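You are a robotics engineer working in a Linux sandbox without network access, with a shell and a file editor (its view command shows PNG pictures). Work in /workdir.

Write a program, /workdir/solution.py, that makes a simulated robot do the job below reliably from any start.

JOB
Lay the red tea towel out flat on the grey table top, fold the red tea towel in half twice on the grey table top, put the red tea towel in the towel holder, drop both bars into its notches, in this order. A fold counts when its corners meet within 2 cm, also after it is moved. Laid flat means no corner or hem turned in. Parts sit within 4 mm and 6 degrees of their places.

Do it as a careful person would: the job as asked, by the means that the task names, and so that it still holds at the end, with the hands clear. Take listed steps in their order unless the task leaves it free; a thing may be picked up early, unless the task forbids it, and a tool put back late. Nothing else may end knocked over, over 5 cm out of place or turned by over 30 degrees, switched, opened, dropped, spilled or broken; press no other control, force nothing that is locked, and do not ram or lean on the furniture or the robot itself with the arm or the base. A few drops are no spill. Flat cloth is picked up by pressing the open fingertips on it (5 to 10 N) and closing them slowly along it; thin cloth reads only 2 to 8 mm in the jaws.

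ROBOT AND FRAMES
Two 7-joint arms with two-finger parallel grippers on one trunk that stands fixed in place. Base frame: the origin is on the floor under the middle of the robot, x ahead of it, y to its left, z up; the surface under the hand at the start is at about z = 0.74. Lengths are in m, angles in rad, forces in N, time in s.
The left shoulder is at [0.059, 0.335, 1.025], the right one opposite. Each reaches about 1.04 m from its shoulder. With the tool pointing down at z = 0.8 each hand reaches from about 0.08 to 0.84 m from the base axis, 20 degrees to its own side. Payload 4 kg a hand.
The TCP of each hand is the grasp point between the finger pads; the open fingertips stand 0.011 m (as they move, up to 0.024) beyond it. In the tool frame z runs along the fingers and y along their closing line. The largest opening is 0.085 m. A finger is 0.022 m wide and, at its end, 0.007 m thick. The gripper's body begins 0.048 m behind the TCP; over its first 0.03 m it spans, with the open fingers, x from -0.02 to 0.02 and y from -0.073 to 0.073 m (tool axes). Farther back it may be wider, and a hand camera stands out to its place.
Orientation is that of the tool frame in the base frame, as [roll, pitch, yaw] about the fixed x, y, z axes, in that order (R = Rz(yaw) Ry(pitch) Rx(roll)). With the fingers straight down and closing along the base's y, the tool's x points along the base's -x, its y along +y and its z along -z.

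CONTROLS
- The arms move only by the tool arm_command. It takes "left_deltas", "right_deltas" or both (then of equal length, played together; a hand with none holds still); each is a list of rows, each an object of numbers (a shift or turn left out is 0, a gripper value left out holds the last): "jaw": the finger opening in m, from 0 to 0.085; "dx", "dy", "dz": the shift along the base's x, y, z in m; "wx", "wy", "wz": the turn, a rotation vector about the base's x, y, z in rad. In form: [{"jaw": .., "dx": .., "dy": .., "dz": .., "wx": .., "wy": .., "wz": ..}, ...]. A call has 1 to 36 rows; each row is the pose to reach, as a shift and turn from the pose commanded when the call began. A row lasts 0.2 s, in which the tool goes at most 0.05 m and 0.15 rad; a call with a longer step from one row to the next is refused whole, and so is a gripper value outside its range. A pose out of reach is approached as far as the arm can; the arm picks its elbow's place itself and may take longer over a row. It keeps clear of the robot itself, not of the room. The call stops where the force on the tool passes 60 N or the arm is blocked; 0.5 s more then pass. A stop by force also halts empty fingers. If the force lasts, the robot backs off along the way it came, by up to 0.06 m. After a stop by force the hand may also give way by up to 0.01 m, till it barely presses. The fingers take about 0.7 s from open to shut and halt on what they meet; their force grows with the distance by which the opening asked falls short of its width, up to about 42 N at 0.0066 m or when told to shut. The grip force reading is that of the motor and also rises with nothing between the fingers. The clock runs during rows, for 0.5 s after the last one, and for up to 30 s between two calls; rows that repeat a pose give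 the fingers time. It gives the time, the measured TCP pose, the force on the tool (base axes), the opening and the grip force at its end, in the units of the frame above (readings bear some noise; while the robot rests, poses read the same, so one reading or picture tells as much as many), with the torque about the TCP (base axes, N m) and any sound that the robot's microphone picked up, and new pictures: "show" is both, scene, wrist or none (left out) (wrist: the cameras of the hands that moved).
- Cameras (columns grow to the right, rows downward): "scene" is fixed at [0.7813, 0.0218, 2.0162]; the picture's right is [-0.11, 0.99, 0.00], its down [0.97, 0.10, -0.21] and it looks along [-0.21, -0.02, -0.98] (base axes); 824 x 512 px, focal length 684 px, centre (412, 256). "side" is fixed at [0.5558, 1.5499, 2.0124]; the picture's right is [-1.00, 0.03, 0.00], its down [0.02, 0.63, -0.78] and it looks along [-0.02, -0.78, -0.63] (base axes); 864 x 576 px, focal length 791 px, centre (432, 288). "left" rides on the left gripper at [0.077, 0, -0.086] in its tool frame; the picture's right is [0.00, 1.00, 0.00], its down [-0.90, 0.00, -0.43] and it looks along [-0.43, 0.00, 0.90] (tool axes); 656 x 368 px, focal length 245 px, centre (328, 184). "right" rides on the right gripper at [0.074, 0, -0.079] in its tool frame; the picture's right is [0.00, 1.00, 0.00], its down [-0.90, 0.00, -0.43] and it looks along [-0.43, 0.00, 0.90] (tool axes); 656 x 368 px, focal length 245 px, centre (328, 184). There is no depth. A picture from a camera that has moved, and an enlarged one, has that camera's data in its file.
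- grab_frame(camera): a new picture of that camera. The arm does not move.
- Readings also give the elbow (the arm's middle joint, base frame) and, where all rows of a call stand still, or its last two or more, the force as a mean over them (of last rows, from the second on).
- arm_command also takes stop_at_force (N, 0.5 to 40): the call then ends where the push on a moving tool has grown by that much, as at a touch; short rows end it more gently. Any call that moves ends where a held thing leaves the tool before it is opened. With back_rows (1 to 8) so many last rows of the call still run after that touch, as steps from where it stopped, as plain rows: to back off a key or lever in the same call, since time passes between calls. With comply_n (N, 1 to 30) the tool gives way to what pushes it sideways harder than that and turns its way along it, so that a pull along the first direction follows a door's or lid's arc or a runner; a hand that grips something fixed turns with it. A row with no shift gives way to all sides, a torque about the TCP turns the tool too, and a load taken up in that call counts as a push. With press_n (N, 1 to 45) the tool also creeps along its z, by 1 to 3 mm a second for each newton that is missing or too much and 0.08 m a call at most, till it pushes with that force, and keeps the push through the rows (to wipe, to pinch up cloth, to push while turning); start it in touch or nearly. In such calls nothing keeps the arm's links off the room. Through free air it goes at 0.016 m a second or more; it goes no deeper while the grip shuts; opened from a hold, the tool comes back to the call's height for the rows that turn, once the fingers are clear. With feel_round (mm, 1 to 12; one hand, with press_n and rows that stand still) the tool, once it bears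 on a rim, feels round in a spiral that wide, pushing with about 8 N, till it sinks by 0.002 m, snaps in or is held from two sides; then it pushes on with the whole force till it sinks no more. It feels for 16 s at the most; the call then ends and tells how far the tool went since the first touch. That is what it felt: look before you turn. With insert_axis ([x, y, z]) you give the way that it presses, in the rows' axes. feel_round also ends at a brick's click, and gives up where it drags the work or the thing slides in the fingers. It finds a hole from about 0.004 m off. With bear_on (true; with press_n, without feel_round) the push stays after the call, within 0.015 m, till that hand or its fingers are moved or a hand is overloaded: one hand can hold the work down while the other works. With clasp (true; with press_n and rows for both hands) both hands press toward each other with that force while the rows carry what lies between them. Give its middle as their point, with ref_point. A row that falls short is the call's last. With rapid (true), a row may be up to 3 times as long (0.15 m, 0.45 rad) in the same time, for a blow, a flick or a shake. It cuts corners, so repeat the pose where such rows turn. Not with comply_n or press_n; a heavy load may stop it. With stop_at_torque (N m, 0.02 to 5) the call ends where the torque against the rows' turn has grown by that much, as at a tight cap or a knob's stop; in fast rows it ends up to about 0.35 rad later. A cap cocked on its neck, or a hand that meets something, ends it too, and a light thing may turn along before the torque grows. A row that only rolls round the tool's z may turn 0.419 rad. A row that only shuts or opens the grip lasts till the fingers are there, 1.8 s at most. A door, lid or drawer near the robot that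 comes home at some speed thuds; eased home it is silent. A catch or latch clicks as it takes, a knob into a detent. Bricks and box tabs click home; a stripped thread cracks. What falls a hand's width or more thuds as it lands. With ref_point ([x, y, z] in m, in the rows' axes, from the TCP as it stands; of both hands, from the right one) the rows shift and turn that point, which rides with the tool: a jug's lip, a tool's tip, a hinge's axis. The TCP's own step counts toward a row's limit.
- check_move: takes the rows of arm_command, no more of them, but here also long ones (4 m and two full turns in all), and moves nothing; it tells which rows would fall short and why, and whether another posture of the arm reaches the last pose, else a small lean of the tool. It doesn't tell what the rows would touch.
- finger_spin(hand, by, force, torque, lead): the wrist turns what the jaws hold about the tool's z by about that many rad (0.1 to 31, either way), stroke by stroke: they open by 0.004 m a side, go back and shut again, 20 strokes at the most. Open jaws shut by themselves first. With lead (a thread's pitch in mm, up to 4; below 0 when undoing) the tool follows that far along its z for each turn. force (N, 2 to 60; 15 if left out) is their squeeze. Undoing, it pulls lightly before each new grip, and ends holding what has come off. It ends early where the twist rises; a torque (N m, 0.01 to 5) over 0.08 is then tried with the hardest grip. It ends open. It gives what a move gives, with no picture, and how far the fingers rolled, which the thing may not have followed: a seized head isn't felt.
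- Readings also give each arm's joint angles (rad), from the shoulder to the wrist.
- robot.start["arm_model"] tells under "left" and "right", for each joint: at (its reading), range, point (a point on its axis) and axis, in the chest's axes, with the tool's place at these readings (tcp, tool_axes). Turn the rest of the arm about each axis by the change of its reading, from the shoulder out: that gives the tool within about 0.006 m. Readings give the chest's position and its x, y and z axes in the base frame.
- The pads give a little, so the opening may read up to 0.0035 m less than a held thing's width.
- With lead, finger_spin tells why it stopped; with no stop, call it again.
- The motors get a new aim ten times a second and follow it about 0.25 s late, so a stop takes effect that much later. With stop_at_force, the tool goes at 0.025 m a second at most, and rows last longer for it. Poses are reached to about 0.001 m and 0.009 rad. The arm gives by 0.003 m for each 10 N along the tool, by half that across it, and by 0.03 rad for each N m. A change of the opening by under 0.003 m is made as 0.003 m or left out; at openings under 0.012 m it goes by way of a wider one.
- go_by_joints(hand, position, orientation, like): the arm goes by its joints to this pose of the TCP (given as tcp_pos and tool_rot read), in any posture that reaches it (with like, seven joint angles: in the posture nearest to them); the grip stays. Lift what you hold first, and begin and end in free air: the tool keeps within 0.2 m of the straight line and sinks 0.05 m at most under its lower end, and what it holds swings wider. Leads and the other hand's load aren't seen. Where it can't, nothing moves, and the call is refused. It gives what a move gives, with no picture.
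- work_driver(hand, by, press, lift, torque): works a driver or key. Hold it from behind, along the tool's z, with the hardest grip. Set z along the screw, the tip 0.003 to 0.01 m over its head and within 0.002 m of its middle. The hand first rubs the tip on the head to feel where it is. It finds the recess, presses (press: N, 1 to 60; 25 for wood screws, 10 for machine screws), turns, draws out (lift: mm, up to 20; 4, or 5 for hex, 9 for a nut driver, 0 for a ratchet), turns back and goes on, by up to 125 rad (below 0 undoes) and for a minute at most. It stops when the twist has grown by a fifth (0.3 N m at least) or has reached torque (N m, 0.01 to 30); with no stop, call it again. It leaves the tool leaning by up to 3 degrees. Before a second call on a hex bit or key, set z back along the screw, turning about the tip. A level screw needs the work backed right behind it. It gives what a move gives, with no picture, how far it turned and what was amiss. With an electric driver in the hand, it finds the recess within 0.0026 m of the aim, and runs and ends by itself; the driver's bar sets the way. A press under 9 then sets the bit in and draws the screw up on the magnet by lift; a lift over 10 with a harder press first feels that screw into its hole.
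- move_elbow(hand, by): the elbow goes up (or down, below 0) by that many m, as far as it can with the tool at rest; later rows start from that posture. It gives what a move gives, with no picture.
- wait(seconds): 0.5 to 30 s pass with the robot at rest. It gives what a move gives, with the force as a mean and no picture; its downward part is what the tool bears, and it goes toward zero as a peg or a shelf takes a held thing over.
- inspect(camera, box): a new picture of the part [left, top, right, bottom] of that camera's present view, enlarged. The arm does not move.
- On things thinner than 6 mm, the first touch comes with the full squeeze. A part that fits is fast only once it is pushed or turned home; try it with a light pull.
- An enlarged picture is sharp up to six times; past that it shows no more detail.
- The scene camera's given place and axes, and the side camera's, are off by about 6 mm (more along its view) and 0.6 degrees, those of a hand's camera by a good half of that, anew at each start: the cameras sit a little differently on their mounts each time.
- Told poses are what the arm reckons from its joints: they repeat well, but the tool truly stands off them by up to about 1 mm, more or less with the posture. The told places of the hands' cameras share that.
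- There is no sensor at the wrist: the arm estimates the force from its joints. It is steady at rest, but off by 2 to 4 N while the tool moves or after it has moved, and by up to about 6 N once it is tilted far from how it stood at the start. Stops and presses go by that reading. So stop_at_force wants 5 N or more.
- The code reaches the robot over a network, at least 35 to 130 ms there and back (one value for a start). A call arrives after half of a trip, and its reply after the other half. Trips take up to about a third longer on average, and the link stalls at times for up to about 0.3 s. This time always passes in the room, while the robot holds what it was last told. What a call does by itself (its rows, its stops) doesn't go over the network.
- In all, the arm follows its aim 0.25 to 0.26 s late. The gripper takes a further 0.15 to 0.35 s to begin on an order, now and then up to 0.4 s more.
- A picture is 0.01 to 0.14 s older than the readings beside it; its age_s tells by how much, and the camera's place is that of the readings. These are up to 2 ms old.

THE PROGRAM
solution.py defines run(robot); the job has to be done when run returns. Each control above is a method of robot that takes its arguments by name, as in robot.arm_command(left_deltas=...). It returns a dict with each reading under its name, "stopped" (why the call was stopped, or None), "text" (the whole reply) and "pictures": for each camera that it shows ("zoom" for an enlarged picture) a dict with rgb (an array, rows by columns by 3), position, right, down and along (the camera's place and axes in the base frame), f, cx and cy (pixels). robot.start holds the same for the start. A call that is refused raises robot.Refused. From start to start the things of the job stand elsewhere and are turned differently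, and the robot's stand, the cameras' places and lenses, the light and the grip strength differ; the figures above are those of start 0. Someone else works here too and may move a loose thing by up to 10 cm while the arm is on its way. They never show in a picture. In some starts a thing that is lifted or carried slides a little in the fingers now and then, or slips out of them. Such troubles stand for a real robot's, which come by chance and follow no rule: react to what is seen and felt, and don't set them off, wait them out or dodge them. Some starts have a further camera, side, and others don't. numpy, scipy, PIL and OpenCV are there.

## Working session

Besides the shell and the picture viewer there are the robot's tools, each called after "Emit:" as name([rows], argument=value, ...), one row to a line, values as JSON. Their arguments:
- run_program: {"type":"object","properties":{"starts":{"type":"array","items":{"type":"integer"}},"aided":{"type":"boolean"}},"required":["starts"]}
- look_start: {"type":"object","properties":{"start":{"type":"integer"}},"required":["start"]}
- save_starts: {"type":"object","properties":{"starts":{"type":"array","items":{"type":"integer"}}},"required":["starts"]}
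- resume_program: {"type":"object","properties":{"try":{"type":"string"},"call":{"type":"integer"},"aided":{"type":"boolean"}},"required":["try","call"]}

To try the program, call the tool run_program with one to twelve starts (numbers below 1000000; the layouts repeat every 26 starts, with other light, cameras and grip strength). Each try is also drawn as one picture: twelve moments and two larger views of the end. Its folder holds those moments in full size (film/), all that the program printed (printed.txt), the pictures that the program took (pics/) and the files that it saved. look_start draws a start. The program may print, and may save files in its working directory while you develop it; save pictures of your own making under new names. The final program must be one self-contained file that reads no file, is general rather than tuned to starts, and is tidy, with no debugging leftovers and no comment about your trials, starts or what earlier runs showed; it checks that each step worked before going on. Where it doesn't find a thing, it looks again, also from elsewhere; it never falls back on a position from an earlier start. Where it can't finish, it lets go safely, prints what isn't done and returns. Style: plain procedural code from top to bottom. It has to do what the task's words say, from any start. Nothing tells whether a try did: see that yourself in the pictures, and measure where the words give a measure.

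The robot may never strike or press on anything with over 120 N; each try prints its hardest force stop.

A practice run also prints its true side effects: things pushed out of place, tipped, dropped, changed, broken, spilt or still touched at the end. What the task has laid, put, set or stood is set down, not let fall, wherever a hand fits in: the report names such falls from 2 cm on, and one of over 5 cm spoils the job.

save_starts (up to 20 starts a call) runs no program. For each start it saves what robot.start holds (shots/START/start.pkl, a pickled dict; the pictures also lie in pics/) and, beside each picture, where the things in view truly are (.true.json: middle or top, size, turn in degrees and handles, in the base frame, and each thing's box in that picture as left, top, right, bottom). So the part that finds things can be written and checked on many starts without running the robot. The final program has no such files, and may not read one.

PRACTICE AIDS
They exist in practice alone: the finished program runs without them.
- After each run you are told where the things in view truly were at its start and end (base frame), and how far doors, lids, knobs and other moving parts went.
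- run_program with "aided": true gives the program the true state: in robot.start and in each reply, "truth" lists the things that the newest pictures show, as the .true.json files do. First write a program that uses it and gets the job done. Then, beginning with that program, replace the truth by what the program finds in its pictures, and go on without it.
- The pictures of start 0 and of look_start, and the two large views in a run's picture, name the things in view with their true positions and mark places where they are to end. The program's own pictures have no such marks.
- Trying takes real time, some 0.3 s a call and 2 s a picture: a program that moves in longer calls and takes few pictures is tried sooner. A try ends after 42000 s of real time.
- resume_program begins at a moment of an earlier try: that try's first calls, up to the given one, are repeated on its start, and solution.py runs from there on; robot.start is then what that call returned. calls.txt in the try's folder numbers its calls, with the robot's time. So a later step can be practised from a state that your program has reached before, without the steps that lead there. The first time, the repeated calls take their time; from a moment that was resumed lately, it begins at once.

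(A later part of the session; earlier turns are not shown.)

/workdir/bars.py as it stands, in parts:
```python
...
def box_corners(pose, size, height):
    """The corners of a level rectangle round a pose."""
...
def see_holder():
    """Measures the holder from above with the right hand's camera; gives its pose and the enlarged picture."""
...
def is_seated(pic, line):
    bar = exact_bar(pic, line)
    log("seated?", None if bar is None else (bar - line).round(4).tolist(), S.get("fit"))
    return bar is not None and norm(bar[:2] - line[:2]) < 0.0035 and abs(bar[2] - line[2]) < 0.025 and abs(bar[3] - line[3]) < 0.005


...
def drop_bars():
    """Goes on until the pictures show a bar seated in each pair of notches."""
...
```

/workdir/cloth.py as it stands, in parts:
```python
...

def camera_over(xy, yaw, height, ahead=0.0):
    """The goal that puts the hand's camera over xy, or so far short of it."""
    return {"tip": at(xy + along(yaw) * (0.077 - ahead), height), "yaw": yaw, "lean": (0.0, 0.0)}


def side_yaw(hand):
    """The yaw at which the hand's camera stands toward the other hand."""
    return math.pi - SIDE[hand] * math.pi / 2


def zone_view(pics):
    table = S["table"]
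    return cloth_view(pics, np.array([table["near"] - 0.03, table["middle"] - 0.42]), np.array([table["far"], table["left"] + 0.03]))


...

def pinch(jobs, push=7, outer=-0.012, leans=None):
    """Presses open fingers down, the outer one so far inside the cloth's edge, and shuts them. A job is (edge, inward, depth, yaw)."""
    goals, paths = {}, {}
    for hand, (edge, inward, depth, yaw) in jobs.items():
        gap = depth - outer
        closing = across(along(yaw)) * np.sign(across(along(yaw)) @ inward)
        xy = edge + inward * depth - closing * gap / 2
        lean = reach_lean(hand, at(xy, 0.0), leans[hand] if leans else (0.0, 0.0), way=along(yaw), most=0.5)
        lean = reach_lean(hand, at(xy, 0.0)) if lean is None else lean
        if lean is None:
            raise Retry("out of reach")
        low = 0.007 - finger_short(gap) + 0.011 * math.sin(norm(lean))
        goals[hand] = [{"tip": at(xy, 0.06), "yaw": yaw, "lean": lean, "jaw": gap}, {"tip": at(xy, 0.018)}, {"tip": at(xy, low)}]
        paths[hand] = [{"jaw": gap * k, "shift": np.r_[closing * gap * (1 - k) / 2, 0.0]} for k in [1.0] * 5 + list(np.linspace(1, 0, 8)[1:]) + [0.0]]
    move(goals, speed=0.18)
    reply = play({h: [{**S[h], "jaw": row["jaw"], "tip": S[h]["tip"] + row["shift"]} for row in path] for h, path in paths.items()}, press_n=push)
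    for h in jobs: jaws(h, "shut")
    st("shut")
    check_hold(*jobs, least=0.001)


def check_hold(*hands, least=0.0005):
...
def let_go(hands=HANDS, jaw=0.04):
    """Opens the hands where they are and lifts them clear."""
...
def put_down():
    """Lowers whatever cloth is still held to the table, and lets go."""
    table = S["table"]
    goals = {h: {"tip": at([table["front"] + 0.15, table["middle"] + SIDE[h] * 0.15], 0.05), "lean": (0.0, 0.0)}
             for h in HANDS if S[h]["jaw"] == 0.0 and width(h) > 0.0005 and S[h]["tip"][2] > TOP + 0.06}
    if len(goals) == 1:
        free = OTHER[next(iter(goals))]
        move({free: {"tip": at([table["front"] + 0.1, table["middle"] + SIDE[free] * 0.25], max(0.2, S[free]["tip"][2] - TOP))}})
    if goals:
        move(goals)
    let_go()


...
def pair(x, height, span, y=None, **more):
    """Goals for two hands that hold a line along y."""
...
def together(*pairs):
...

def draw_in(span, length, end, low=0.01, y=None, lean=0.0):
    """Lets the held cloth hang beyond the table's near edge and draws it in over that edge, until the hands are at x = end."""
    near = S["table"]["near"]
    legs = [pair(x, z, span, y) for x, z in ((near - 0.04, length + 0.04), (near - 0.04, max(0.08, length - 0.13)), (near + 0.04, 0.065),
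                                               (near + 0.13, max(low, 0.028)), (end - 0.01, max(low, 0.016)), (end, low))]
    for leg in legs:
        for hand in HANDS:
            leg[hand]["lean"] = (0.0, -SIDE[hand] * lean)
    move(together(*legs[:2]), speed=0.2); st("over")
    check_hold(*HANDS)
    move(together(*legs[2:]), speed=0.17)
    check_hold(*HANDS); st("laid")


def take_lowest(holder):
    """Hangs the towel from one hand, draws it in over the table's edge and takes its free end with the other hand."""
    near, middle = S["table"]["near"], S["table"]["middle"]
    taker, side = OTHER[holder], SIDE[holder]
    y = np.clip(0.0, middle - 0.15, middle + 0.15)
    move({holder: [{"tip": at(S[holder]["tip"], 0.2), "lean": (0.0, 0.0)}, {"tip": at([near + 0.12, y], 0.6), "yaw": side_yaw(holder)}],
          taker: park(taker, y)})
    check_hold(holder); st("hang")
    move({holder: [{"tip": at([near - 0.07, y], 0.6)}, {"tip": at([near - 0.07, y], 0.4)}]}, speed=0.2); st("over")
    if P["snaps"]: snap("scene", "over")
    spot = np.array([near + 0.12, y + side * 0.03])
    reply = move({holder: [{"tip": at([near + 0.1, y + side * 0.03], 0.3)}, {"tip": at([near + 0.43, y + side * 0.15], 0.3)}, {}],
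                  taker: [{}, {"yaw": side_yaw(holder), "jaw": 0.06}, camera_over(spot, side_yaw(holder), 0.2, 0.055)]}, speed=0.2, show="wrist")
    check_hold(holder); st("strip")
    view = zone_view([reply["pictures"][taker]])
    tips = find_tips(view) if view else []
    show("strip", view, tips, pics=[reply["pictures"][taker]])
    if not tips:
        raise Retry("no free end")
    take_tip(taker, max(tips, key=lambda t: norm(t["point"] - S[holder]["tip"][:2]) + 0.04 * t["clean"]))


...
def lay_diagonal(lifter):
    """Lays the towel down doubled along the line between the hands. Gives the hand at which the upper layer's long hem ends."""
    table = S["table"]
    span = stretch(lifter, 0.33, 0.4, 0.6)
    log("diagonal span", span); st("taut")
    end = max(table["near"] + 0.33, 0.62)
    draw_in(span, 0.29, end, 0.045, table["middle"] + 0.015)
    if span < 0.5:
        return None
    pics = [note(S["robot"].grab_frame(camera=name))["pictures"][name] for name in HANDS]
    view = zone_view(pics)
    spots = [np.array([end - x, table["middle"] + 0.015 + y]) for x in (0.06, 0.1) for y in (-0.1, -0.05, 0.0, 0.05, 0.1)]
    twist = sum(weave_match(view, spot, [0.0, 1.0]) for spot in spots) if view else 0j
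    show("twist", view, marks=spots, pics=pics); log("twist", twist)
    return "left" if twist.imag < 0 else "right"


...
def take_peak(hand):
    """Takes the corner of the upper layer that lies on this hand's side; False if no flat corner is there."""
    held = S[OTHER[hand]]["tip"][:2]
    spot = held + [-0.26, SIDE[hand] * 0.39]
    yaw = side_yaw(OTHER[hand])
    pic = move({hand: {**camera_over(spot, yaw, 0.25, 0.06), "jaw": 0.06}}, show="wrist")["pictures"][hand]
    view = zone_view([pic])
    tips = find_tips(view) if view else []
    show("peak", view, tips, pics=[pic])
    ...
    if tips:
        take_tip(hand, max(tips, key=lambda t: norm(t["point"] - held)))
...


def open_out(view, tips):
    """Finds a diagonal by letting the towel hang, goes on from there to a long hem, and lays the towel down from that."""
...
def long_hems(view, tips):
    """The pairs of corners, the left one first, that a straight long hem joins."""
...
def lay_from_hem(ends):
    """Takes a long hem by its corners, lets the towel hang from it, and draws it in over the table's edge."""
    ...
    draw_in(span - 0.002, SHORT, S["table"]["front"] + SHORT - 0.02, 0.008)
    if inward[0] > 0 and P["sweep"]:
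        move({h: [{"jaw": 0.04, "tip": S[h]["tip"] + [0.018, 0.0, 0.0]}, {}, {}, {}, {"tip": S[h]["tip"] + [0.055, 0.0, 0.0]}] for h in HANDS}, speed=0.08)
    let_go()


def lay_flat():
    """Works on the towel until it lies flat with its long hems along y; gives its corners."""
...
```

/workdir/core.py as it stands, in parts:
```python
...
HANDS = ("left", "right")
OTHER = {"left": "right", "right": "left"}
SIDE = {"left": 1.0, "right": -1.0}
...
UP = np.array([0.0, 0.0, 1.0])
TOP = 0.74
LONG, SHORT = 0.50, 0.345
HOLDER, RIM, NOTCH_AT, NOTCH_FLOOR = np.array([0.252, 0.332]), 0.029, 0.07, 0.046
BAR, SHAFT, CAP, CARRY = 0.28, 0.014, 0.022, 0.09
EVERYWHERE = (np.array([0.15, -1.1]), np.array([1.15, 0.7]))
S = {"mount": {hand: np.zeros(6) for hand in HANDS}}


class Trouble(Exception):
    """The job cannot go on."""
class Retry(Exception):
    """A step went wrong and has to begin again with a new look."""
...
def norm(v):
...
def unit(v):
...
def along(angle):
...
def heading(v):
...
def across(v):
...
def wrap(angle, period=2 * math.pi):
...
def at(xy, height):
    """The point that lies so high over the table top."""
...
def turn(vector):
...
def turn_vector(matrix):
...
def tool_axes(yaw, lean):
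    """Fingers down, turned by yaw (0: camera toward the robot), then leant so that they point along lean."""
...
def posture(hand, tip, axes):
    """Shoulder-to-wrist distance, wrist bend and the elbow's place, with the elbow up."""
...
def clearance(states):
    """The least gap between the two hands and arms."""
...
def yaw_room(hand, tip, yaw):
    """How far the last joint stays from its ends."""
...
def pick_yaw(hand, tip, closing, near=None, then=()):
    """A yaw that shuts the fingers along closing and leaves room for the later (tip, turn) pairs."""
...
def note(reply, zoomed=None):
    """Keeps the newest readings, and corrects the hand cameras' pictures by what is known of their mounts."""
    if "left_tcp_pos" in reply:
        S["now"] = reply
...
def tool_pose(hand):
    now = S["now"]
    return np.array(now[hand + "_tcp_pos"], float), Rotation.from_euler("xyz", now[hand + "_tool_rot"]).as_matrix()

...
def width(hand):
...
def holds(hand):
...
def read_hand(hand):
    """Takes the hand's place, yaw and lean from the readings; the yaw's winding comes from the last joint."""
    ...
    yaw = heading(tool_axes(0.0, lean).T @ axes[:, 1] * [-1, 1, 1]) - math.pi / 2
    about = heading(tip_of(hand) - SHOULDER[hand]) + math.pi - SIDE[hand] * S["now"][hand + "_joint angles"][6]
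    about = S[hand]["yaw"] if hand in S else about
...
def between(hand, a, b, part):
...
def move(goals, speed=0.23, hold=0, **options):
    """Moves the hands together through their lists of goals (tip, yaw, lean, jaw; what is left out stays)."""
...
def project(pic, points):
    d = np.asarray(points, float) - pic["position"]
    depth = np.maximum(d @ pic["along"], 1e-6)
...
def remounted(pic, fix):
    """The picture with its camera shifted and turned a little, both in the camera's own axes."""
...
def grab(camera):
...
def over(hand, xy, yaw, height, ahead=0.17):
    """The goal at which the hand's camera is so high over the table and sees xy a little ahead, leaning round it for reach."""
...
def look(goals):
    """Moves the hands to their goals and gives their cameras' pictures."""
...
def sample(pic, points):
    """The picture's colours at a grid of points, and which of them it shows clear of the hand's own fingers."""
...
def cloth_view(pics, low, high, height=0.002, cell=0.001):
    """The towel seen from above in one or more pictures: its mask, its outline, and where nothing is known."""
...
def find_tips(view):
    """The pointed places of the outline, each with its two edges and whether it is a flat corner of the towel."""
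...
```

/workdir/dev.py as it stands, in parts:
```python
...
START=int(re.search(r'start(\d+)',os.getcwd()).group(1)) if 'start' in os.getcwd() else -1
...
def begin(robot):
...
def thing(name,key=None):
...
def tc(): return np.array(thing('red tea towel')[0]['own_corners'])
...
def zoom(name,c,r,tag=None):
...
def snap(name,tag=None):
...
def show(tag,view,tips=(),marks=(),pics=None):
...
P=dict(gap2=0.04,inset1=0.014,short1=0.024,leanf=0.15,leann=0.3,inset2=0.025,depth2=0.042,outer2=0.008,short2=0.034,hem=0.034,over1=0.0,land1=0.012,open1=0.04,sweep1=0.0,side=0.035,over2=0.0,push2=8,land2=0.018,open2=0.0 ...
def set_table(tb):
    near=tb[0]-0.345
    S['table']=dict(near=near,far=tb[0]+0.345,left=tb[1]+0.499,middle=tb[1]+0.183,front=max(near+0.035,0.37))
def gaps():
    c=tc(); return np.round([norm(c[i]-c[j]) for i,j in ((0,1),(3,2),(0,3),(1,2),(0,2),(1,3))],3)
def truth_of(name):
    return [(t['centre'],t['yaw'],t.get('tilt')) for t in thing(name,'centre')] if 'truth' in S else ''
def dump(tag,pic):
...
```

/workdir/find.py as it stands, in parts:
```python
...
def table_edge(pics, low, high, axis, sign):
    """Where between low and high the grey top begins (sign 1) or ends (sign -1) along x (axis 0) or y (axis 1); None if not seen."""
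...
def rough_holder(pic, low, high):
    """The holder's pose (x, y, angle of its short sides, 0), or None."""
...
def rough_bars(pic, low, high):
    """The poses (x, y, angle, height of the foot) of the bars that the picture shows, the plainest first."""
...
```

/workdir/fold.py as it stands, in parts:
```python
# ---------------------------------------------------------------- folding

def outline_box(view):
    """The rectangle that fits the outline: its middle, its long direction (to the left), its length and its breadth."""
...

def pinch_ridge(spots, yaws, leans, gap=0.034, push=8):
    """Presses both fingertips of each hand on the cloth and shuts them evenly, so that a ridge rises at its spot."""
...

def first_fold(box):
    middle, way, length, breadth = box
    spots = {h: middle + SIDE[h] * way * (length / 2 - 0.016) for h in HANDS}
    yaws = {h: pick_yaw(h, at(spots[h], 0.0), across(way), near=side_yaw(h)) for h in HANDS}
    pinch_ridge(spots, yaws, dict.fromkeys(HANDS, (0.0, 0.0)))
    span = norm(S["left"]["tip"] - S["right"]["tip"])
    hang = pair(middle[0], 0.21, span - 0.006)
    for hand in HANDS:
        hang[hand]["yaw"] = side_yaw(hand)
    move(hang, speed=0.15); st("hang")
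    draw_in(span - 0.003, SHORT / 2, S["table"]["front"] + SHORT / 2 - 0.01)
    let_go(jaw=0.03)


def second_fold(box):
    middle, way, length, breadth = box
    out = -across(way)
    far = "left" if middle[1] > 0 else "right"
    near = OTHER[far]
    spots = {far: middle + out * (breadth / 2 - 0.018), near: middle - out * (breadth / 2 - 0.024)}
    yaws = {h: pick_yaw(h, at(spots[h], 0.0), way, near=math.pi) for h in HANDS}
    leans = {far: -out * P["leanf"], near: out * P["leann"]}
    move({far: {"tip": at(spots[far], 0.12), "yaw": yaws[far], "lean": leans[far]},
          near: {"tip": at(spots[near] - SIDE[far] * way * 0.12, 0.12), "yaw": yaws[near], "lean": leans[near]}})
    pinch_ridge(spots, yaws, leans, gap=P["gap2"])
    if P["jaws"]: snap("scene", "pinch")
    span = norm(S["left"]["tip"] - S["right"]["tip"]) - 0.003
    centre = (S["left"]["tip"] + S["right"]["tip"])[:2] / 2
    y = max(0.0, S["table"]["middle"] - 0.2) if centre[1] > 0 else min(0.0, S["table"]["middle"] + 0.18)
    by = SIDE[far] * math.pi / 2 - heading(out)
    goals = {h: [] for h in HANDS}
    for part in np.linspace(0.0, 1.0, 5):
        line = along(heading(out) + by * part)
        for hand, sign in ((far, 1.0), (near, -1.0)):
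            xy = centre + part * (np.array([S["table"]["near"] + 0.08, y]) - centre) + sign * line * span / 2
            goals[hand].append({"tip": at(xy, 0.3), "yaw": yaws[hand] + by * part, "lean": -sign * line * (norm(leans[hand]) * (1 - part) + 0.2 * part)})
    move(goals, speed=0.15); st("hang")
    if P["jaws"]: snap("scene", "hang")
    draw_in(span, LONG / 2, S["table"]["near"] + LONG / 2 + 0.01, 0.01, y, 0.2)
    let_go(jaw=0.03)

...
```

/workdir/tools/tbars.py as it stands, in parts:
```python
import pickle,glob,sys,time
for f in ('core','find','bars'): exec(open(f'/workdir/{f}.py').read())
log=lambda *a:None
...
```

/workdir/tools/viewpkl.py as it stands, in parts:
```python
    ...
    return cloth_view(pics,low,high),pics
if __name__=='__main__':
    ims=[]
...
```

```bash
cd /workdir; cp cloth.py tools/cloth_021.py; cp fold.py tools/fold_021.py; python3 - <<'E'
s=open('bars.py').read()
s=s.replace("""    return bar is not None and norm(bar[:2] - line[:2]) < 0.0035 and abs(bar[2] - line[2]) < 0.025 and abs(bar[3] - line[3]) < 0.005""",
"""    return bar is not None and bool(np.all(np.abs(np.r_[(bar - line)[:2] @ turn([0, 0, line[2]])[:2, :2], (bar - line)[2:]]) < [0.003, 0.004, 0.025, 0.005]))""")
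open('bars.py','w').write(s)

s=open('cloth.py').read()
a=s.index('def camera_over'); b=s.index('def side_yaw')
s=s[:a]+s[b:]
a=s.index('def zone_view'); b=s.index('def pinch(')
s=s[:a]+'''def zone_view(pics, height=0.002):
    table = S["table"]
    return cloth_view(pics, np.array([table["near"] - 0.03, table["middle"] - 0.42]), np.array([table["far"], table["left"] + 0.03]), height)


def survey_pictures(x=None):
    """Looks at the free part of the table with both hands' cameras."""
    table = S["table"]
    x = table["front"] + 0.13 if x is None else x
    return list(look({h: {**over(h, np.array([x, table["middle"] + SIDE[h] * 0.16]), side_yaw(h), 0.47), "jaw": 0.085} for h in HANDS}).values())


def survey():
    pics = survey_pictures()
    view = zone_view(pics)
    show("survey", view, find_tips(view) if view else (), pics=pics); st("survey")
    return view and {**view, "pics": pics}


def close_look(aims):
    """Looks closely at a tip with each hand, (tip, yaw) for each, and gives the tips as seen from there."""
    pics = look({h: {**over(h, t["point"] + 0.02 * t["inward"], yaw, 0.225, 0.24), "jaw": 0.07} for h, (t, yaw) in aims.items()})
    found = {}
    for hand, (tip, _) in aims.items():
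        view = cloth_view([pics[hand]], tip["point"] - 0.14, tip["point"] + 0.14)
        tips = find_tips(view) if view else []
        show("close" + hand[0], view, tips, pics=[pics[hand]])
        tips = [t for t in tips if norm(t["point"] - tip["point"]) < 0.035 and t["inward"] @ tip["inward"] > 0.5]
        if tips:
            found[hand] = min(tips, key=lambda t: norm(t["point"] - tip["point"]))
        elif view is not None and np.min(np.linalg.norm(view["outline"][view["free"]] - tip["point"], axis=1), initial=1.0) < 0.012:
            found[hand] = tip
        else:
            raise Retry("the towel is not where it was")
    return found


def find_mount(pics, xy):
    """The shift and turn of a hand's camera at which its pictures of the spread towel round xy agree best."""
    x, y = np.meshgrid(*(np.arange(c - 0.18, c + 0.18, 0.003) for c in xy), indexing="ij")
    grid = np.stack([x, y, np.full_like(x, TOP + 0.002)], -1)
    doubt, fix = np.array([0.004, 0.004, 0.012, 0.006, 0.006, 0.006]), np.zeros(6)

    def misfit(fix, blur, shown=None):
        rgb, seen = map(np.array, zip(*(sample(remounted(pic, fix * doubt), grid) for pic in pics)))
        shown = ndimage.binary_erosion(seen, np.ones((1, 4 * blur + 1, 4 * blur + 1))) if shown is None else shown
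        red = ndimage.gaussian_filter(np.log((rgb[..., 0] + 6) / (rgb[..., 1] + 6)), (0, blur, blur))
        return (red - (red * shown).sum(0) / np.maximum(shown.sum(0), 1))[shown], shown

    for blur in (4, 4, 4, 3, 3, 2, 2, 1, 1, 1, 1):
        error, shown = misfit(fix, blur)
        slopes = np.array([(misfit(fix + 0.1 * step, blur, shown)[0] - error) / 0.1 for step in np.eye(6)])
        weighted = slopes / (error.var() + error ** 2) / (60 * blur ** 2)
        fix = fix - np.linalg.solve(weighted @ slopes.T + np.eye(6), weighted @ error + fix)
    log("mount", (fix * doubt).round(4).tolist(), float(error.std()))
    return fix * doubt if np.abs(fix).max() < 4 else np.zeros(6)


def calibrate(view):
    """Finds how the hands' cameras sit on their mounts, from pictures of the spread towel at several yaws and heights."""
    spots = {h: view["middle"] + [0.0, SIDE[h] * 0.16] for h in HANDS}
    shots = [look({h: over(h, spots[h], side_yaw(h) + SIDE[h] * by, height, 0.2) for h in HANDS})
             for by, height in ((0.0, 0.26), (math.pi / 2, 0.3), (math.pi, 0.26), (math.pi, 0.44), (math.pi / 2, 0.44))]
    pickle.dump((shots, view["pics"], spots), open("calib.pkl", "wb"))
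    S["mount"] = {h: find_mount([shot[h] for shot in shots] + [pic], spots[h]) for h, pic in zip(HANDS, view["pics"])}
    S["calibrated"] = True


def edge_from(view, origin, way, band=0.03):
    """How far the outline lies from origin along way."""
    line = view["outline"] - origin
    far = line @ way
    far = far[(np.abs(line @ across(way)) < band) & (far > 0)]
    return float(np.median(far)) if len(far) else 0.0


def outline_box(view, way):
    """The rectangle that fits the outline, its length about along way, and how far the outline falls short of it or spills over it."""
    angle = math.radians(cv2.minAreaRect(view["outline"].astype(np.float32))[2])
    way, middle = along(heading(way) + wrap(angle - heading(way), math.pi / 2)), view["middle"]
    for _ in range(3):
        ahead, behind = (edge_from(view, middle, s * way, 0.06) for s in (1, -1))
        length, middle = ahead + behind, middle + way * (ahead - behind) / 2
        cuts = [middle + s * way * 0.33 * length for s in (1, -1)]
        sides = np.array([[edge_from(view, cut, s * across(way), 0.12 * length) for s in (1, -1)] for cut in cuts])
        cuts = [cut + across(way) * (left - right) / 2 for cut, (left, right) in zip(cuts, sides)]
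        middle, way, breadth = np.mean(cuts, 0), unit(cuts[0] - cuts[1]), sides.sum() / 2
    own = (view["outline"] - middle) @ np.array([way, across(way)]).T
    out = np.max(np.abs(own) - [length / 2, breadth / 2], axis=1)
    blunt = [np.min(np.linalg.norm(own - [u * length / 2, v * breadth / 2], axis=1)) for u in (-1, 1) for v in (-1, 1)]
    box = {"middle": middle, "way": way, "length": length, "breadth": breadth, "short": max(-out.min(), 0.7 * max(blunt)), "spill": out.max()}
    log("box", middle, round(math.degrees(heading(way)), 1), *(round(float(box[k]), 4) for k in ("length", "breadth", "short", "spill")), np.array(blunt), np.ptp(own, axis=0), "free", float(view["free"].mean()))
    return box


def measure(view, height):
    """Looks at both ends of the spread towel from close above; gives the rectangle that fits it."""
    box = outline_box(view, [0.0, 1.0])
    by = heading(box["way"]) - math.pi / 2
    pics = look({h: over(h, box["middle"] + SIDE[h] * box["way"] * 0.2, side_yaw(h) + by, 0.27, 0.2) for h in HANDS})
    pics = view["pics"] + list(pics.values())
    view = zone_view(pics, height)
    if view is None:
        raise Retry("the towel is not where it was")
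    show("measure", view, pics=pics); log("gaps", gaps())
    return outline_box(view, box["way"])


'''+s[b:]
s=s.replace('''             for h in HANDS if S[h]["jaw"] == 0.0 and width(h) > 0.0005 and S[h]["tip"][2] > TOP + 0.06}''','''             for h in HANDS if holds(h) and S[h]["tip"][2] > TOP + 0.06}''')
s=s.replace("camera_over(spot, side_yaw(holder), 0.2, 0.055)","over(taker, spot, side_yaw(holder), 0.307)")
s=s.replace('''    pic = move({hand: {**camera_over(spot, yaw, 0.25, 0.06), "jaw": 0.06}}, show="wrist")["pictures"][hand]''','''    pic = look({hand: {**over(hand, spot, yaw, 0.357), "jaw": 0.07}})[hand]''')
s=s.replace('''    pics = [note(S["robot"].grab_frame(camera=name))["pictures"][name] for name in HANDS]''','''    pics = [grab(hand) for hand in HANDS]''')
s=s.replace('''    if P["snaps"]: snap("scene", "over")\n''','')
s=s.replace(''' and P["sweep"]:''',':')
a=s.index('def draw_in'); b=s.index('def take_lowest')
s=s[:a]+'''def draw_in(span, length, end, low=0.01, y=None):
    """Lets the held cloth hang beyond the table's near edge and draws it in over that edge, until the hands are at x = end."""
    near = S["table"]["near"]
    legs = [pair(x, z, span, y) for x, z in ((near - 0.04, length + 0.04), (near - 0.04, max(0.08, length - 0.13)), (near + 0.04, 0.065),
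                                               (near + 0.13, max(low, 0.028)), (end - 0.01, max(low, 0.016)), (end, low))]
    for leg in legs:
        for hand in HANDS:
            leg[hand]["lean"] = (0.0, 0.0)
    move(together(*legs[:2]), speed=0.2); st("over")
    check_hold(*HANDS)
    move(together(*legs[2:]), speed=0.17)
    check_hold(*HANDS); st("laid")


'''+s[b:]
a=s.index('def lay_flat')
s=s[:a]+'''def is_flat(box):
    return box["length"] > LONG - 0.016 and box["breadth"] > SHORT - 0.011 and box["short"] < 0.012 and box["spill"] < 0.012


def lay_flat():
    """Works on the towel until it lies flat with its long hems along y; gives the rectangle that fits it."""
    lays = 0
    for _ in range(P["tries"]):
        try:
            view = survey()
            if view is None:
                raise Trouble("the towel is not found")
            spread = view["area"] / (LONG * SHORT)
            log("spread", spread)
            if spread > 0.8 and not S["calibrated"]:
                calibrate(view)
                continue
            if spread > 0.92 and is_flat(box := measure(view, 0.002)) and lays > 0:
                return box
            tips = find_tips(view)
            hems = long_hems(view, tips)
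            log("hems", [(a["point"].round(3).tolist(), b["point"].round(3).tolist()) for a, b in hems])
            if hems and lays < (4 if spread > 0.8 else 1):
                lays += 1
                lay_from_hem(min(hems, key=lambda e: e[0]["point"][0] + e[1]["point"][0]))
            else:
                lays = 0
                open_out(view, tips)
        except Retry as why:
            log("again:", why)
            put_down()
    raise Trouble("the towel does not lie flat")
'''
open('cloth.py','w').write(s)
s=open('core.py').read()
s=s.replace('''for hand in HANDS}}

''','''for hand in HANDS}, "calibrated": False}

''',1)
open('core.py','w').write(s)

s=open('fold.py').read()
a=s.index('def pinch_ridge'); b=s.index('def first_fold')
s='''# ---------------------------------------------------------------- folding

'''+s[a:b]+'''def first_fold(box):
    """Lifts the flat towel by its long middle line, so that it hangs doubled, and draws it in over the table's edge."""
    middle, way = box["middle"], box["way"]
    spots = {h: middle + SIDE[h] * way * (box["length"] / 2 - 0.016) for h in HANDS}
    yaws = {h: pick_yaw(h, at(spots[h], 0.0), across(way), near=side_yaw(h)) for h in HANDS}
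    pinch_ridge(spots, yaws, dict.fromkeys(HANDS, (0.0, 0.0)))
    span = norm(S["left"]["tip"] - S["right"]["tip"])
    hang = pair(middle[0], 0.21, span - 0.006)
    for hand in HANDS:
        hang[hand]["yaw"] = side_yaw(hand)
    move(hang, speed=0.15); st("hang")
    draw_in(span - 0.003, SHORT / 2, S["table"]["front"] + SHORT / 2 - 0.01)
    let_go(jaw=0.03)


def abreast(stations, yaws, span):
    """Goals for two close hands that carry a short edge through stations (xy, height, course), leant apart as far as they need."""
    def legs(leans):
        return [{h: {"tip": at(xy + SIDE[h] * across(along(course)) * span / 2, height), "yaw": yaws[h] + course, "jaw": 0.0,
                     "lean": -SIDE[h] * across(along(course)) * lean} for h, lean in zip(HANDS, leans)} for xy, height, course in stations]

    def cost(leans):
        gap = min(clearance({h: between(h, leg[h], leg[h], 0.0) for h in HANDS}) for leg in legs(leans))
        return norm(leans) + 30 * max(0.0, 0.028 - gap)

    leans = min(((a, b) for a in np.arange(0.1, 0.65, 0.1) for b in np.arange(0.1, 0.65, 0.1)), key=cost)
    log("leans", np.array(leans), cost(leans) - norm(leans))
    return legs(leans)


def second_fold(box):
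    """Lifts the doubled towel by its short middle line and draws it in over the table's edge, on a curve toward the holder."""
    middle, way, near = box["middle"], box["way"], S["table"]["near"]
    outer = "left" if middle[1] > -0.04 else "right"
    inner, out = OTHER[outer], -across(way)
    spots = {outer: middle + out * (box["breadth"] / 2 - 0.018), inner: middle - out * (box["breadth"] / 2 - 0.024)}
    yaws = {h: pick_yaw(h, at(spots[h], 0.0), way, near=math.pi) for h in HANDS}
    leans = {outer: -out * 0.15, inner: out * 0.3}
    move({outer: {"tip": at(spots[outer], 0.12), "yaw": yaws[outer], "lean": leans[outer], "jaw": 0.04},
          inner: {"tip": at(spots[inner] - SIDE[outer] * way * 0.12, 0.12), "yaw": yaws[inner], "lean": leans[inner], "jaw": 0.04}})
    pinch_ridge(spots, yaws, leans, gap=0.04)
    span = norm(S["left"]["tip"] - S["right"]["tip"]) - 0.003
    course = heading(out) - SIDE[outer] * math.pi / 2 + math.pi / 2 - math.pi / 2 * 1 if False else wrap(heading(spots["left"] - spots["right"]) - math.pi / 2)
    entry = np.array([near, max(S["table"]["right"] + 0.33, -0.05)])
    start = (spots["left"] + spots["right"]) / 2
    stations = [(start + part * (entry + [0.08, 0.0] - start), 0.3, course * (1 - part)) for part in np.linspace(0.0, 1.0, 5)]
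    stations += [(entry + [x, 0.0], height, 0.0) for x, height in ((-0.035, 0.29), (-0.035, 0.15), (0.04, 0.11))]
    stations += [(entry + [0.1, -0.15] + 0.15 * across(along(c)), 0.1 + 0.02 * c, c) for c in np.linspace(0.0, -math.pi / 4, 4)]
    stations += [(stations[-1][0] + run * along(-math.pi / 4), height, -math.pi / 4) for run, height in ((0.055, 0.045), (0.1, 0.02), (0.115, 0.012))]
    legs = abreast(stations, {h: yaws[h] - course for h in HANDS}, span)
    for part in (legs[:5], legs[5:7], legs[7:]):
        move(together(*part), speed=0.15); st("fold2")
        check_hold(*HANDS)
    let_go(jaw=0.03)
    move({"left": {"tip": at([S["table"]["front"] + 0.05, max(S["table"]["middle"] + 0.25, 0.2)], 0.25), "lean": (0.0, 0.0)}})
    return stations[-1][0] - along(-math.pi / 4) * LONG / 4, along(-math.pi / 4)


def see_stack(middle, way, base=0.0):
    """Looks at the twice folded towel from above; gives the rectangle that fits it."""
    for _ in range(3):
        pic = look({"right": {**over("right", middle, heading(way) + 1.5 * math.pi, 0.32, 0.2), "jaw": 0.085}})["right"]
        view = cloth_view([pic], middle - 0.3, middle + 0.3, base + 0.008)
        if view is None:
            break
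        show("stack", view, pics=[pic]); log("gaps", gaps())
        if view["free"].all() and norm(view["middle"] - middle) < 0.04:
            return outline_box(view, way)
        middle = view["middle"]
    raise Retry("the towel is not where it was")


def trail(hold, course, end, down):
    """Points (xy, course) on which to lead the towel, like a trailer, until it lies straight along down behind end."""
    axle, path = hold - 0.17 * along(course), []
    while (end - hold) @ along(down) > 0 and len(path) < 250:
        wish = down - math.atan((axle - end) @ across(along(down)) / 0.12)
        hold = hold + 0.005 * along(course + np.clip(2.5 * wrap(wish - course), -0.9, 0.9))
        course += wrap(heading(hold - axle) - course)
        axle = hold - 0.17 * along(course)
        path.append((hold, course))
    return path[::-6][::-1]


def into_holder(box):
    """Takes the folded towel by the middle of its fold and leads it over the holder's side wall, its open end trailing."""
    way, holder = box["way"], S["holder"]
    down = holder[2] - math.pi / 2
    pinch({"right": (box["middle"] + way * box["length"] / 2, -way, 0.04, heading(way) + 1.5 * math.pi)})
    end = holder[:2] + along(down) * (LONG / 4 - 0.035)
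    path = trail(S["right"]["tip"][:2], heading(way), end, down)
    goals = []
    for i, (xy, course) in enumerate(path):
        height = min(0.03 * (i + 1.5), np.interp(norm(end - xy), [0.0, 0.03, 0.12, 0.2], [0.024, 0.035, 0.065, P["carry"]]))
        goals.append({"tip": at(xy, height), "yaw": course + 1.5 * math.pi, "lean": (0.0, 0.0)})
    cuts = [0, len(goals) - 12, len(goals) - 7, len(goals)]
    for a, b in zip(cuts, cuts[1:]):
        move({"right": goals[a:b]}, speed=0.12); st("carry"); log("gaps", gaps())
        if P["snaps"]: zoom("scene", S["right"]["tip"] + [0, 0.1, -0.04], 0.22, "carry")
        check_hold("right")
    let_go(["right"], jaw=0.03)
'''
s=s.replace("heading(out) - SIDE[outer] * math.pi / 2 + math.pi / 2 - math.pi / 2 * 1 if False else ","")
open('fold.py','w').write(s)
s=open('dev.py').read()
s=s.replace("P=dict(","P=dict(tries=7,carry=0.09,")
s=s.replace("S['table']=dict(near=near,","S['table']=dict(right=tb[1]-0.134,near=near,")
s=s.replace("""def gaps():
    c=tc(); return""","""def gaps():
    if 'truth' not in S or not thing('red tea towel'): return ''
    c=tc(); return""")
open('dev.py','w').write(s)
E
cat > main.py <<'E'
# ---------------------------------------------------------------- the job

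def find_holder():
    """Finds the holder roughly in the first pictures, or else in new ones with the hands moved aside."""
    pics = [S["now"]["pictures"][name] for name in ("scene", "right", "left")]
    for y in (0.45, 0.15, None):
        for pic in pics:
            if (pose := rough_holder(pic, *EVERYWHERE)) is not None:
                return pose
        if y is not None:
            pics = list(look({h: {"tip": at([0.4, SIDE[h] * y], 0.4), "yaw": math.pi} for h in HANDS}).values()) + [grab("scene")]
    raise Trouble("the holder is not found")


def table_edges(pics):
    x, y = S["holder"][:2]
    return np.array([table_edge(pics, (0.12, y + 0.26), (x - 0.1, y + 0.7), 0, 1),
                     table_edge(pics, (x - 0.2, y + 0.55), (x + 0.25, y + 1.0), 1, -1)], float)


def set_zone(near, left, right):
    S["table"] = {"near": near, "front": max(near + 0.035, 0.37), "far": near + 0.69, "left": left, "right": right,
                  "middle": max((left + right) / 2, right + LONG / 2 + 0.025)}


def find_zone(scene):
    """Finds the table's near and left edges and the room that holder and bars leave; an edge counts once two looks agree on it."""
    x, y = S["holder"][:2]
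    seen = [table_edges([scene])]
    near, left = np.where(np.isnan(seen[0]), (x - 0.3, y + 0.8), seen[0])
    set_zone(near, left, y + HOLDER[1] / 2)
    edges = np.full(2, np.nan)
    for step in (0.1, 0.03, 0.17, 0.0):
        seen.append(table_edges(survey_pictures(S["table"]["front"] + step)))
        edges = np.where(np.isnan(edges) & (np.abs(seen[-1] - seen[:-1]) < 0.035).any(0), seen[-1], edges)
        log("edges", seen[0], seen[-1])
        if not np.isnan(edges).any():
            break
    else:
        raise Trouble("the table's edges are not found")
    xy = S["holder"][:2] - [0.12, 0.0]
    pic = look({"right": over("right", xy, math.pi, 0.47)})["right"]
    pose = rough_holder(pic, xy - 0.4, xy + 0.4)
    S["holder"] = S["holder"] if pose is None else pose
    ends = [bar[1] + abs(math.sin(bar[2])) * BAR / 2 for bar in rough_bars(pic, xy - 0.4, xy + 0.4)]
    set_zone(*edges, max([p[1] for p in box_corners(S["holder"], HOLDER, 0.0)] + ends))
    log("zone", {k: round(float(v), 3) for k, v in S["table"].items()}, S["holder"], np.array(ends))
E
cat > solution.py <<'E'
for f in ('core','find','cloth','fold','bars','main','dev'): exec(open(f'/workdir/{f}.py').read())
def run(robot):
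    begin(robot); P['snaps']=1; P['carry']={0:0.07,4:0.09,9:0.11,13:0.09,18:0.07,3:0.11}.get(START,0.09)
    try:
        S['holder']=find_holder(); find_zone(robot.start['pictures']['scene'])
        box=lay_flat(); log('FLAT')
        first_fold(box); log('FOLD1')
        box=measure(survey(),0.004)
        guess=second_fold(box); log('FOLD2')
        see_holder()
        box=see_stack(*guess); st('stack')
        into_holder(box); log('IN')
        see_stack(S['holder'][:2],along(S['holder'][2]-math.pi/2),0.008); st('in')
        drop_bars(); log('BARS')
    except (Trouble,Retry) as why: log('TROUBLE',why)
    st('end'); log('gaps',gaps(),truth_of('towel holder'),truth_of('dark wooden bar'))
E
cat > tools/fake.py <<'E'
# kinematic dry run of the fold / carry / look motions for all table places
import pickle,sys
for f in ('core','find','cloth','fold','bars','main','dev'): exec(open(f'/workdir/{f}.py').read())
L=[]
def log(*a): L.append(a)
def st(*a): pass
def gaps(): return ''
class Fake:
    def __init__(s):
        s.p={'left':np.array([.43,.2,1.1]),'right':np.array([.43,-.3,1.1])}; s.r={h:tool_axes(math.pi,(0,0)) for h in HANDS}; s.t=0; s.stat={}
    def rep(s):
        d={'stopped':None,'text':'','time_s':s.t,'pictures':{h:{'position':np.zeros(3),'right':UP,'down':UP,'along':UP} for h in HANDS}}
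        for h in HANDS: d.update({h+'_tcp_pos':s.p[h],h+'_tool_rot':Rotation.from_matrix(s.r[h]).as_euler('xyz'),h+'_width':0.003,h+'_joint angles':[0]*7})
        return d
    def arm_command(s,**k):
        for h in HANDS:
            if h+'_deltas' in k:
                prev=np.zeros(6)
                for row in k[h+'_deltas']:
                    v=np.array([row[x] for x in ('dx','dy','dz','wx','wy','wz')])
                    assert norm(v[:3]-prev[:3])<=0.05 and norm(turn_vector(turn(v[3:])@turn(prev[3:]).T))<=0.15,(v,prev); prev=v
                s.p[h]=s.p[h]+v[:3]; s.r[h]=turn(v[3:])@s.r[h]; n=len(k[h+'_deltas'])
        s.t+=0.2*n+0.5
        return s.rep()
_play=play
def play(paths,**o):
    st_=S['robot'].stat
    for i in range(len(next(iter(paths.values())))):
        z={h:paths[h][i] if h in paths else S[h] for h in HANDS}
        st_['gap']=min(st_.get('gap',9),clearance(z))
        for h in HANDS:
            sp,b,_=posture(h,z[h]['tip'],tool_axes(z[h]['yaw'],z[h]['lean']))
            st_['room']=min(st_.get('room',9),yaw_room(h,z[h]['tip'],z[h]['yaw'])); st_['lean']=max(st_.get('lean',0),norm(z[h]['lean'])); st_['span']=max(st_.get('span',0),sp); st_['bend']=max(st_.get('bend',0),b)
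    return _play(paths,**o)
def stage(name,fn):
    S['robot'].stat={}; r=None
    try: r=fn(); err=''
    except Retry as e: err='!!'+str(e)
    x=S['robot'].stat; print(f" {name}:g{x.get('gap',0)*1000:.0f} r{x.get('room',0):.1f} l{x.get('lean',0):.1f}{' S%.3f'%x['span'] if x.get('span',0)>0.72 else ''}{err}",end=''); return r
if __name__=='__main__':
  for tb in [(.578,.026),(.678,-.424),(.578,-.374),(.678,.026),(.778,.026),(.578,-.174),(.728,-.324),(.728,-.024),(.678,-.074),(.578,-.274),(.778,-.224),(.628,-.224),(.778,-.124)]:
    for h in HANDS: S.pop(h,None)
    S['robot']=Fake(); note(S['robot'].rep())
    for h in HANDS: S[h]={'yaw':math.pi,'jaw':0.085}; read_hand(h)
    set_table(tb); S['holder']=np.array([tb[0]-.06,tb[1]-.3,0,0]); T=S['table']; print(tb,end='')
    stage('sv',survey_pictures); m=np.array([T['front']+SHORT/2,T['middle']])
    stage('cal',lambda:[look({h: over(h, m+[0,SIDE[h]*.16], side_yaw(h) + SIDE[h] * by, height, 0.2) for h in HANDS}) for by, height in ((0.0, 0.26), (math.pi / 2, 0.3), (math.pi, 0.26), (math.pi, 0.44), (math.pi / 2, 0.44))]+[survey_pictures(),look({h: over(h, m+[0,SIDE[h]*.2], side_yaw(h), 0.27, 0.2) for h in HANDS})])
    stage('f1',lambda:first_fold(dict(middle=m,way=np.array([0,1.]),length=LONG,breadth=SHORT)))
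    m=np.array([T['front']+SHORT/4,T['middle']]); look({h: over(h, m+[0,SIDE[h]*.2], side_yaw(h), 0.27, 0.2) for h in HANDS})
    g=stage('f2',lambda:second_fold(dict(middle=m,way=np.array([0,1.]),length=LONG,breadth=SHORT/2)))
    print([np.round(a[1],1).tolist() for a in L if a[0]=='leans'][-1:],end='')
    if g:
        stage('lk',lambda:[look({'right':over('right',S['holder'][:2],math.pi,.44,.22)}),look({"right": over("right", g[0], heading(g[1]) + 1.5 * math.pi, 0.32, 0.2)})])
        stage('in',lambda:into_holder(dict(middle=g[0],way=g[1],length=LONG/2,breadth=SHORT/2)))
        end=S['holder'][:2]-[0,.09]; p=trail(g[0]+g[1]*.085,heading(g[1]),end,-math.pi/2); ax=np.array([xy-0.17*along(c) for xy,c in p])
        print(' wall off',np.round(np.interp(0,-(ax[:,1]-S['holder'][1]-.166),ax[:,0]-end[0]),3),'max',np.round(max(xy[0] for xy,c in p)-end[0],3),'end',np.round(p[-1][0]-end,3),round(math.degrees(p[-1][1])),end='')
    print()
E
time python3 tools/fake.py
```

```text
(0.578, 0.026) sv:g121 r1.5 l0.0 cal:g121 r0.9 l0.0 f1:g236 r0.9 l0.2 f2:g-10 r1.4 l0.4!!the hands would meet[[0.1, 0.4]]
(0.678, -0.424) sv:g136 r1.4 l0.1 cal:g126 r0.8 l0.1 f1:g254 r1.0 l0.0 f2:g-20 r1.0 l0.4!!the hands would meet[[0.4, 0.1]]
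(0.578, -0.374) sv:g114 r1.5 l0.0 cal:g114 r0.9 l0.0 f1:g253 r1.0 l0.3 f2:g2 r0.9 l0.6!!the hands would meet[[0.6, 0.2]]
(0.678, 0.026) sv:g121 r1.5 l0.0 cal:g121 r0.9 l0.0 f1:g254 r1.1 l0.0 f2:g-10 r1.4 l0.4!!the hands would meet[[0.1, 0.4]]
(0.778, 0.026) sv:g154 r1.5 l0.1 cal:g140 r1.0 l0.2 f1:g254 r1.3 l0.0 f2:g-37 r1.5 l0.5!!the hands would meet[[0.5, 0.1]]
(0.578, -0.174) sv:g114 r1.9 l0.0 cal:g114 r1.2 l0.0 f1:g232 r1.8 l0.3 f2:g17 r0.5 l0.4[[0.2, 0.4]] lk:g149 r2.2 l0.4 in:g163 r2.2 l0.0 wall off 0.006 max 0.047 end [-0.001 -0.002] -92
(0.728, -0.324) sv:g120 r1.6 l0.0 cal:g120 r1.0 l0.1 f1:g254 r1.4 l0.0 f2:g16 r0.4 l0.6[[0.5, 0.4]] lk:g184 r0.8 l0.4 in:g198 r1.1 l0.1 wall off 0.004 max 0.047 end [-0.002 -0.003] -91
(0.728, -0.024) sv:g126 r1.6 l0.0 cal:g126 r1.0 l0.1 f1:g254 r1.4 l0.0 f2:g8 r1.2 l0.6[[0.6, 0.5]] lk:g182 r2.5 l0.4 in:g192 r2.5 l0.1 wall off 0.006 max 0.047 end [-0.001 -0.002] -92
(0.678, -0.074) sv:g114 r1.7 l0.0 cal:g114 r1.0 l0.0 f1:g254 r1.5 l0.0 f2:g17 r1.0 l0.3[[0.3, 0.3]] lk:g171 r2.4 l0.3 in:g185 r2.4 l0.0 wall off 0.006 max 0.047 end [-0.001 -0.002] -92
(0.578, -0.274) sv:g114 r1.8 l0.0 cal:g114 r1.0 l0.0 f1:g254 r1.6 l0.4 f2:g17 r0.3 l0.3[[0.3, 0.3]] lk:g148 r0.7 l0.3 in:g168 r1.1 l0.0 wall off 0.005 max 0.047 end [-0.002 -0.003] -92
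(0.778, -0.224) sv:g118 r1.8 l0.0 cal:g118 r1.2 l0.1 f1:g254 r1.7 l0.0 f2:g17 r0.4 l0.7[[0.5, 0.3]] lk:g172 r0.7 l0.3 in:g186 r1.0 l0.1 wall off 0.006 max 0.047 end [-0.001 -0.002] -92
(0.628, -0.224) sv:g114 r1.9 l0.0 cal:g114 r1.1 l0.0 f1:g254 r1.7 l0.2 f2:g17 r0.3 l0.4[[0.4, 0.2]] lk:g151 r0.7 l0.2 in:g169 r1.1 l0.0 wall off 0.006 max 0.047 end [-0.001 -0.002] -92
(0.778, -0.124) sv:g118 r1.8 l0.0 cal:g118 r1.2 l0.1 f1:g254 r1.6 l0.0 f2:g17 r1.0 l0.5[[0.2, 0.5]] lk:g174 r2.3 l0.5 in:g187 r2.3 l0.1 wall off 0.006 max 0.047 end [-0.001 -0.002] -92
real	0m10.072s
user	0m9.858s
sys	0m0.145s
```

```bash
cd /workdir; cat > tools/fake2.py <<'E'
import sys
src=open('/workdir/tools/fake.py').read().split("if __name__")[0]; exec(src)
for tb in [(.578,.026),(.678,-.424),(.578,-.374),(.778,.026),(.728,-.024)]:
    for h in HANDS: S.pop(h,None)
    S['robot']=Fake(); note(S['robot'].rep())
    for h in HANDS: S[h]={'yaw':math.pi,'jaw':0.085}; read_hand(h)
    set_table(tb); S['holder']=np.array([tb[0]-.06,tb[1]-.3,0,0]); T=S['table']; print(tb)
    m=np.array([T['front']+SHORT/4,T['middle']]); look({h: over(h, m+[0,SIDE[h]*.2], side_yaw(h), 0.27, 0.2) for h in HANDS})
    _ab=globals().setdefault('_ab0',abreast)
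    def abreast(st_,y,sp):
        legs=_ab(st_,y,sp)
        print('   ',L[-1][1],[round(clearance({h: between(h, leg[h], leg[h], 0.0) for h in HANDS})*1000) for leg in legs])
        print('   ',[[round(norm(between(h, leg[h], leg[h], 0.0)['lean']-leg[h]['lean']),1) for leg in legs] for h in HANDS])
        return legs
    stage('f2',lambda:second_fold(dict(middle=m,way=np.array([0,1.]),length=LONG,breadth=SHORT/2))); print([a for a in L[-2:] if 'tight' in a[0]])
E
python3 tools/fake2.py
```

```text
(0.578, 0.026)
    [0.1 0.4] [-10, 22, 22, 22, 22, 22, 18, 21, 22, 22, 22, 22, 22, 22, 22]
    [[0.0, 0.0, 0.0, 0.0, 0.0, 0.0, 0.2, 0.0, 0.0, 0.0, 0.0, 0.0, 0.0, 0.0, 0.0], [0.0, 0.0, 0.0, 0.0, 0.0, 0.0, 0.0, 0.0, 0.0, 0.0, 0.0, 0.0, 0.0, 0.0, 0.0]]
 f2:g-10 r1.4 l0.4!!the hands would meet[('   tight', -0.009847914926706128, 9, 22)]
(0.678, -0.424)
    [0.4 0.1] [-20, 22, 22, 22, 22, 22, 22, 22, 22, 22, 22, 22, 21, 23, 24]
    [[0.0, 0.0, 0.0, 0.0, 0.0, 0.0, 0.0, 0.0, 0.0, 0.0, 0.0, 0.0, 0.1, 0.2, 0.3], [0.0, 0.0, 0.0, 0.0, 0.0, 0.0, 0.0, 0.0, 0.0, 0.0, 0.0, 0.0, 0.0, 0.0, 0.0]]
 f2:g-20 r1.0 l0.4!!the hands would meet[('   tight', -0.020416633505518936, 9, 22)]
(0.578, -0.374)
    [0.6 0.2] [6, 63, 63, 63, 63, 63, 45, 61, 63, 63, 63, 63, 63, 63, 63]
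    [[0.0, 0.0, 0.0, 0.0, 0.0, 0.0, 0.1, 0.0, 0.0, 0.0, 0.0, 0.0, 0.0, 0.0, 0.0], [0.0, 0.0, 0.0, 0.0, 0.0, 0.0, 0.0, 0.0, 0.0, 0.0, 0.0, 0.0, 0.0, 0.0, 0.0]]
 f2:g2 r0.9 l0.6!!the hands would meet[('   tight', 0.0019938636790019643, 7, 22)]
(0.778, 0.026)
    [0.5 0.1] [5, 18, 33, 40, 43, 35, 35, 35, 35, 35, 35, 27, 23, 22, 23]
    [[0.4, 0.3, 0.1, 0.0, 0.0, 0.0, 0.0, 0.0, 0.0, 0.0, 0.0, 0.1, 0.2, 0.3, 0.4], [0.2, 0.1, 0.0, 0.0, 0.1, 0.0, 0.0, 0.0, 0.0, 0.0, 0.0, 0.0, 0.0, 0.0, 0.0]]
 f2:g-37 r1.5 l0.5!!the hands would meet[('   tight', -0.03739304245929504, 4, 24)]
(0.728, -0.024)
    [0.6 0.5] [25, 79, 100, 103, 103, 103, 103, 103, 103, 103, 103, 103, 95, 92, 91]
    [[0.4, 0.2, 0.0, 0.0, 0.0, 0.0, 0.0, 0.0, 0.0, 0.0, 0.0, 0.0, 0.1, 0.2, 0.3], [0.0, 0.0, 0.0, 0.0, 0.0, 0.0, 0.0, 0.0, 0.0, 0.0, 0.0, 0.0, 0.0, 0.0, 0.0]]
 f2:g8 r1.2 l0.6[('   tight', 0.00827922476163774, 4, 23)]
```

```bash
cd /workdir; python3 - <<'E'
s=open('fold.py').read()
a=s.index('def abreast'); b=s.index('def second_fold')
s=s[:a]+'''def abreast(stations, yaws, span):
    """Goals for two close hands that carry a short edge through stations (xy, height, course), leant apart as far as they need."""
    def goal(xy, height, course, leans):
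        left = across(along(course))
        return {h: {"tip": at(xy + SIDE[h] * left * span / 2, height), "yaw": yaws[h] + course, "lean": -SIDE[h] * left * lean, "jaw": 0.0}
                for h, lean in zip(HANDS, leans)}

    def cost(station, leans):
        gap = clearance({h: between(h, state, state, 0.0) for h, state in goal(*station, leans).items()})
        return norm(leans) + 0.3 * norm(leans - last) + 50 * max(0.0, 0.022 - gap)

    legs, last = [], np.array([norm(S[h]["lean"]) for h in HANDS])
    for station in stations:
        last = min((np.array([a, b]) for a in np.arange(0.1, 0.65, 0.1) for b in np.arange(0.1, 0.65, 0.1)), key=lambda leans: cost(station, leans))
        legs.append(goal(*station, last))
    log("leans", np.array([[norm(leg[h]["lean"]) for leg in legs] for h in HANDS]))
    return legs


'''+s[b:]
s=s.replace("0.3, course * (1 - part)) for part in np.linspace(0.0, 1.0, 5)]","min(0.3, 0.12 + 0.6 * part), course * (1 - part)) for part in np.linspace(0.0, 1.0, 5)]")
open('fold.py','w').write(s)
E
sed -i "s/print(\[np.round(a\[1\],1).tolist() for a in L if a\[0\]=='leans'\]\[-1:\],end='')/print(*[[''.join(str(int(round(v*10))) for v in r) for r in a[1]] for a in L if a[0]=='leans'][-1:],end='')/" tools/fake.py; python3 tools/fake.py | sed 's/sv:.*f2:/f2:/; s/wall.*//'
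```

```text
(0.578, 0.026) f2:g17 r1.2 l0.3['222222333333333', '333333333333333'] lk:g149 r2.7 l0.3 in:g163 r2.7 l0.0 
(0.678, -0.424) f2:g13 r0.4 l0.4['333333333333333', '222222222222332'] lk:g184 r0.8 l0.2 in:g197 r1.1 l0.1 
(0.578, -0.374) f2:g17 r0.3 l0.3['333333333333333', '222222222222222'] lk:g148 r0.7 l0.2 in:g168 r1.1 l0.0 
(0.678, 0.026) f2:g17 r1.4 l0.3['222222222222222', '333333333333333'] lk:g183 r2.7 l0.3 in:g193 r2.7 l0.1 
(0.778, 0.026) f2:g17 r1.4 l0.4['111111111111122', '444444444444444'] lk:g202 r2.6 l0.4 in:g212 r2.6 l0.3 
(0.578, -0.174) f2:g17 r0.5 l0.3['222222222222222', '333333333333333'] lk:g149 r2.2 l0.3 in:g163 r2.2 l0.0 
(0.728, -0.324) f2:g17 r0.4 l0.4['333333333333322', '222222222223333'] lk:g184 r0.8 l0.3 in:g198 r1.1 l0.1 
(0.728, -0.024) f2:g17 r1.2 l0.3['222222222222233', '333333333333333'] lk:g182 r2.5 l0.3 in:g192 r2.5 l0.1 
(0.678, -0.074) f2:g17 r1.0 l0.3['222222222222222', '333333333333333'] lk:g171 r2.4 l0.3 in:g185 r2.4 l0.0 
(0.578, -0.274) f2:g17 r0.3 l0.3['333333333333333', '222222222222222'] lk:g148 r0.7 l0.2 in:g168 r1.1 l0.0 
(0.778, -0.224) f2:g17 r0.4 l0.5['333333333333322', '233333333333333'] lk:g172 r0.7 l0.3 in:g186 r1.0 l0.1 
(0.628, -0.224) f2:g17 r0.3 l0.3['333333333333333', '222222222222222'] lk:g151 r0.7 l0.2 in:g169 r1.1 l0.0 
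(0.778, -0.124) f2:g17 r1.0 l0.4['233333333333333', '333333333333333'] lk:g174 r2.3 l0.3 in:g187 r2.3 l0.1 
```

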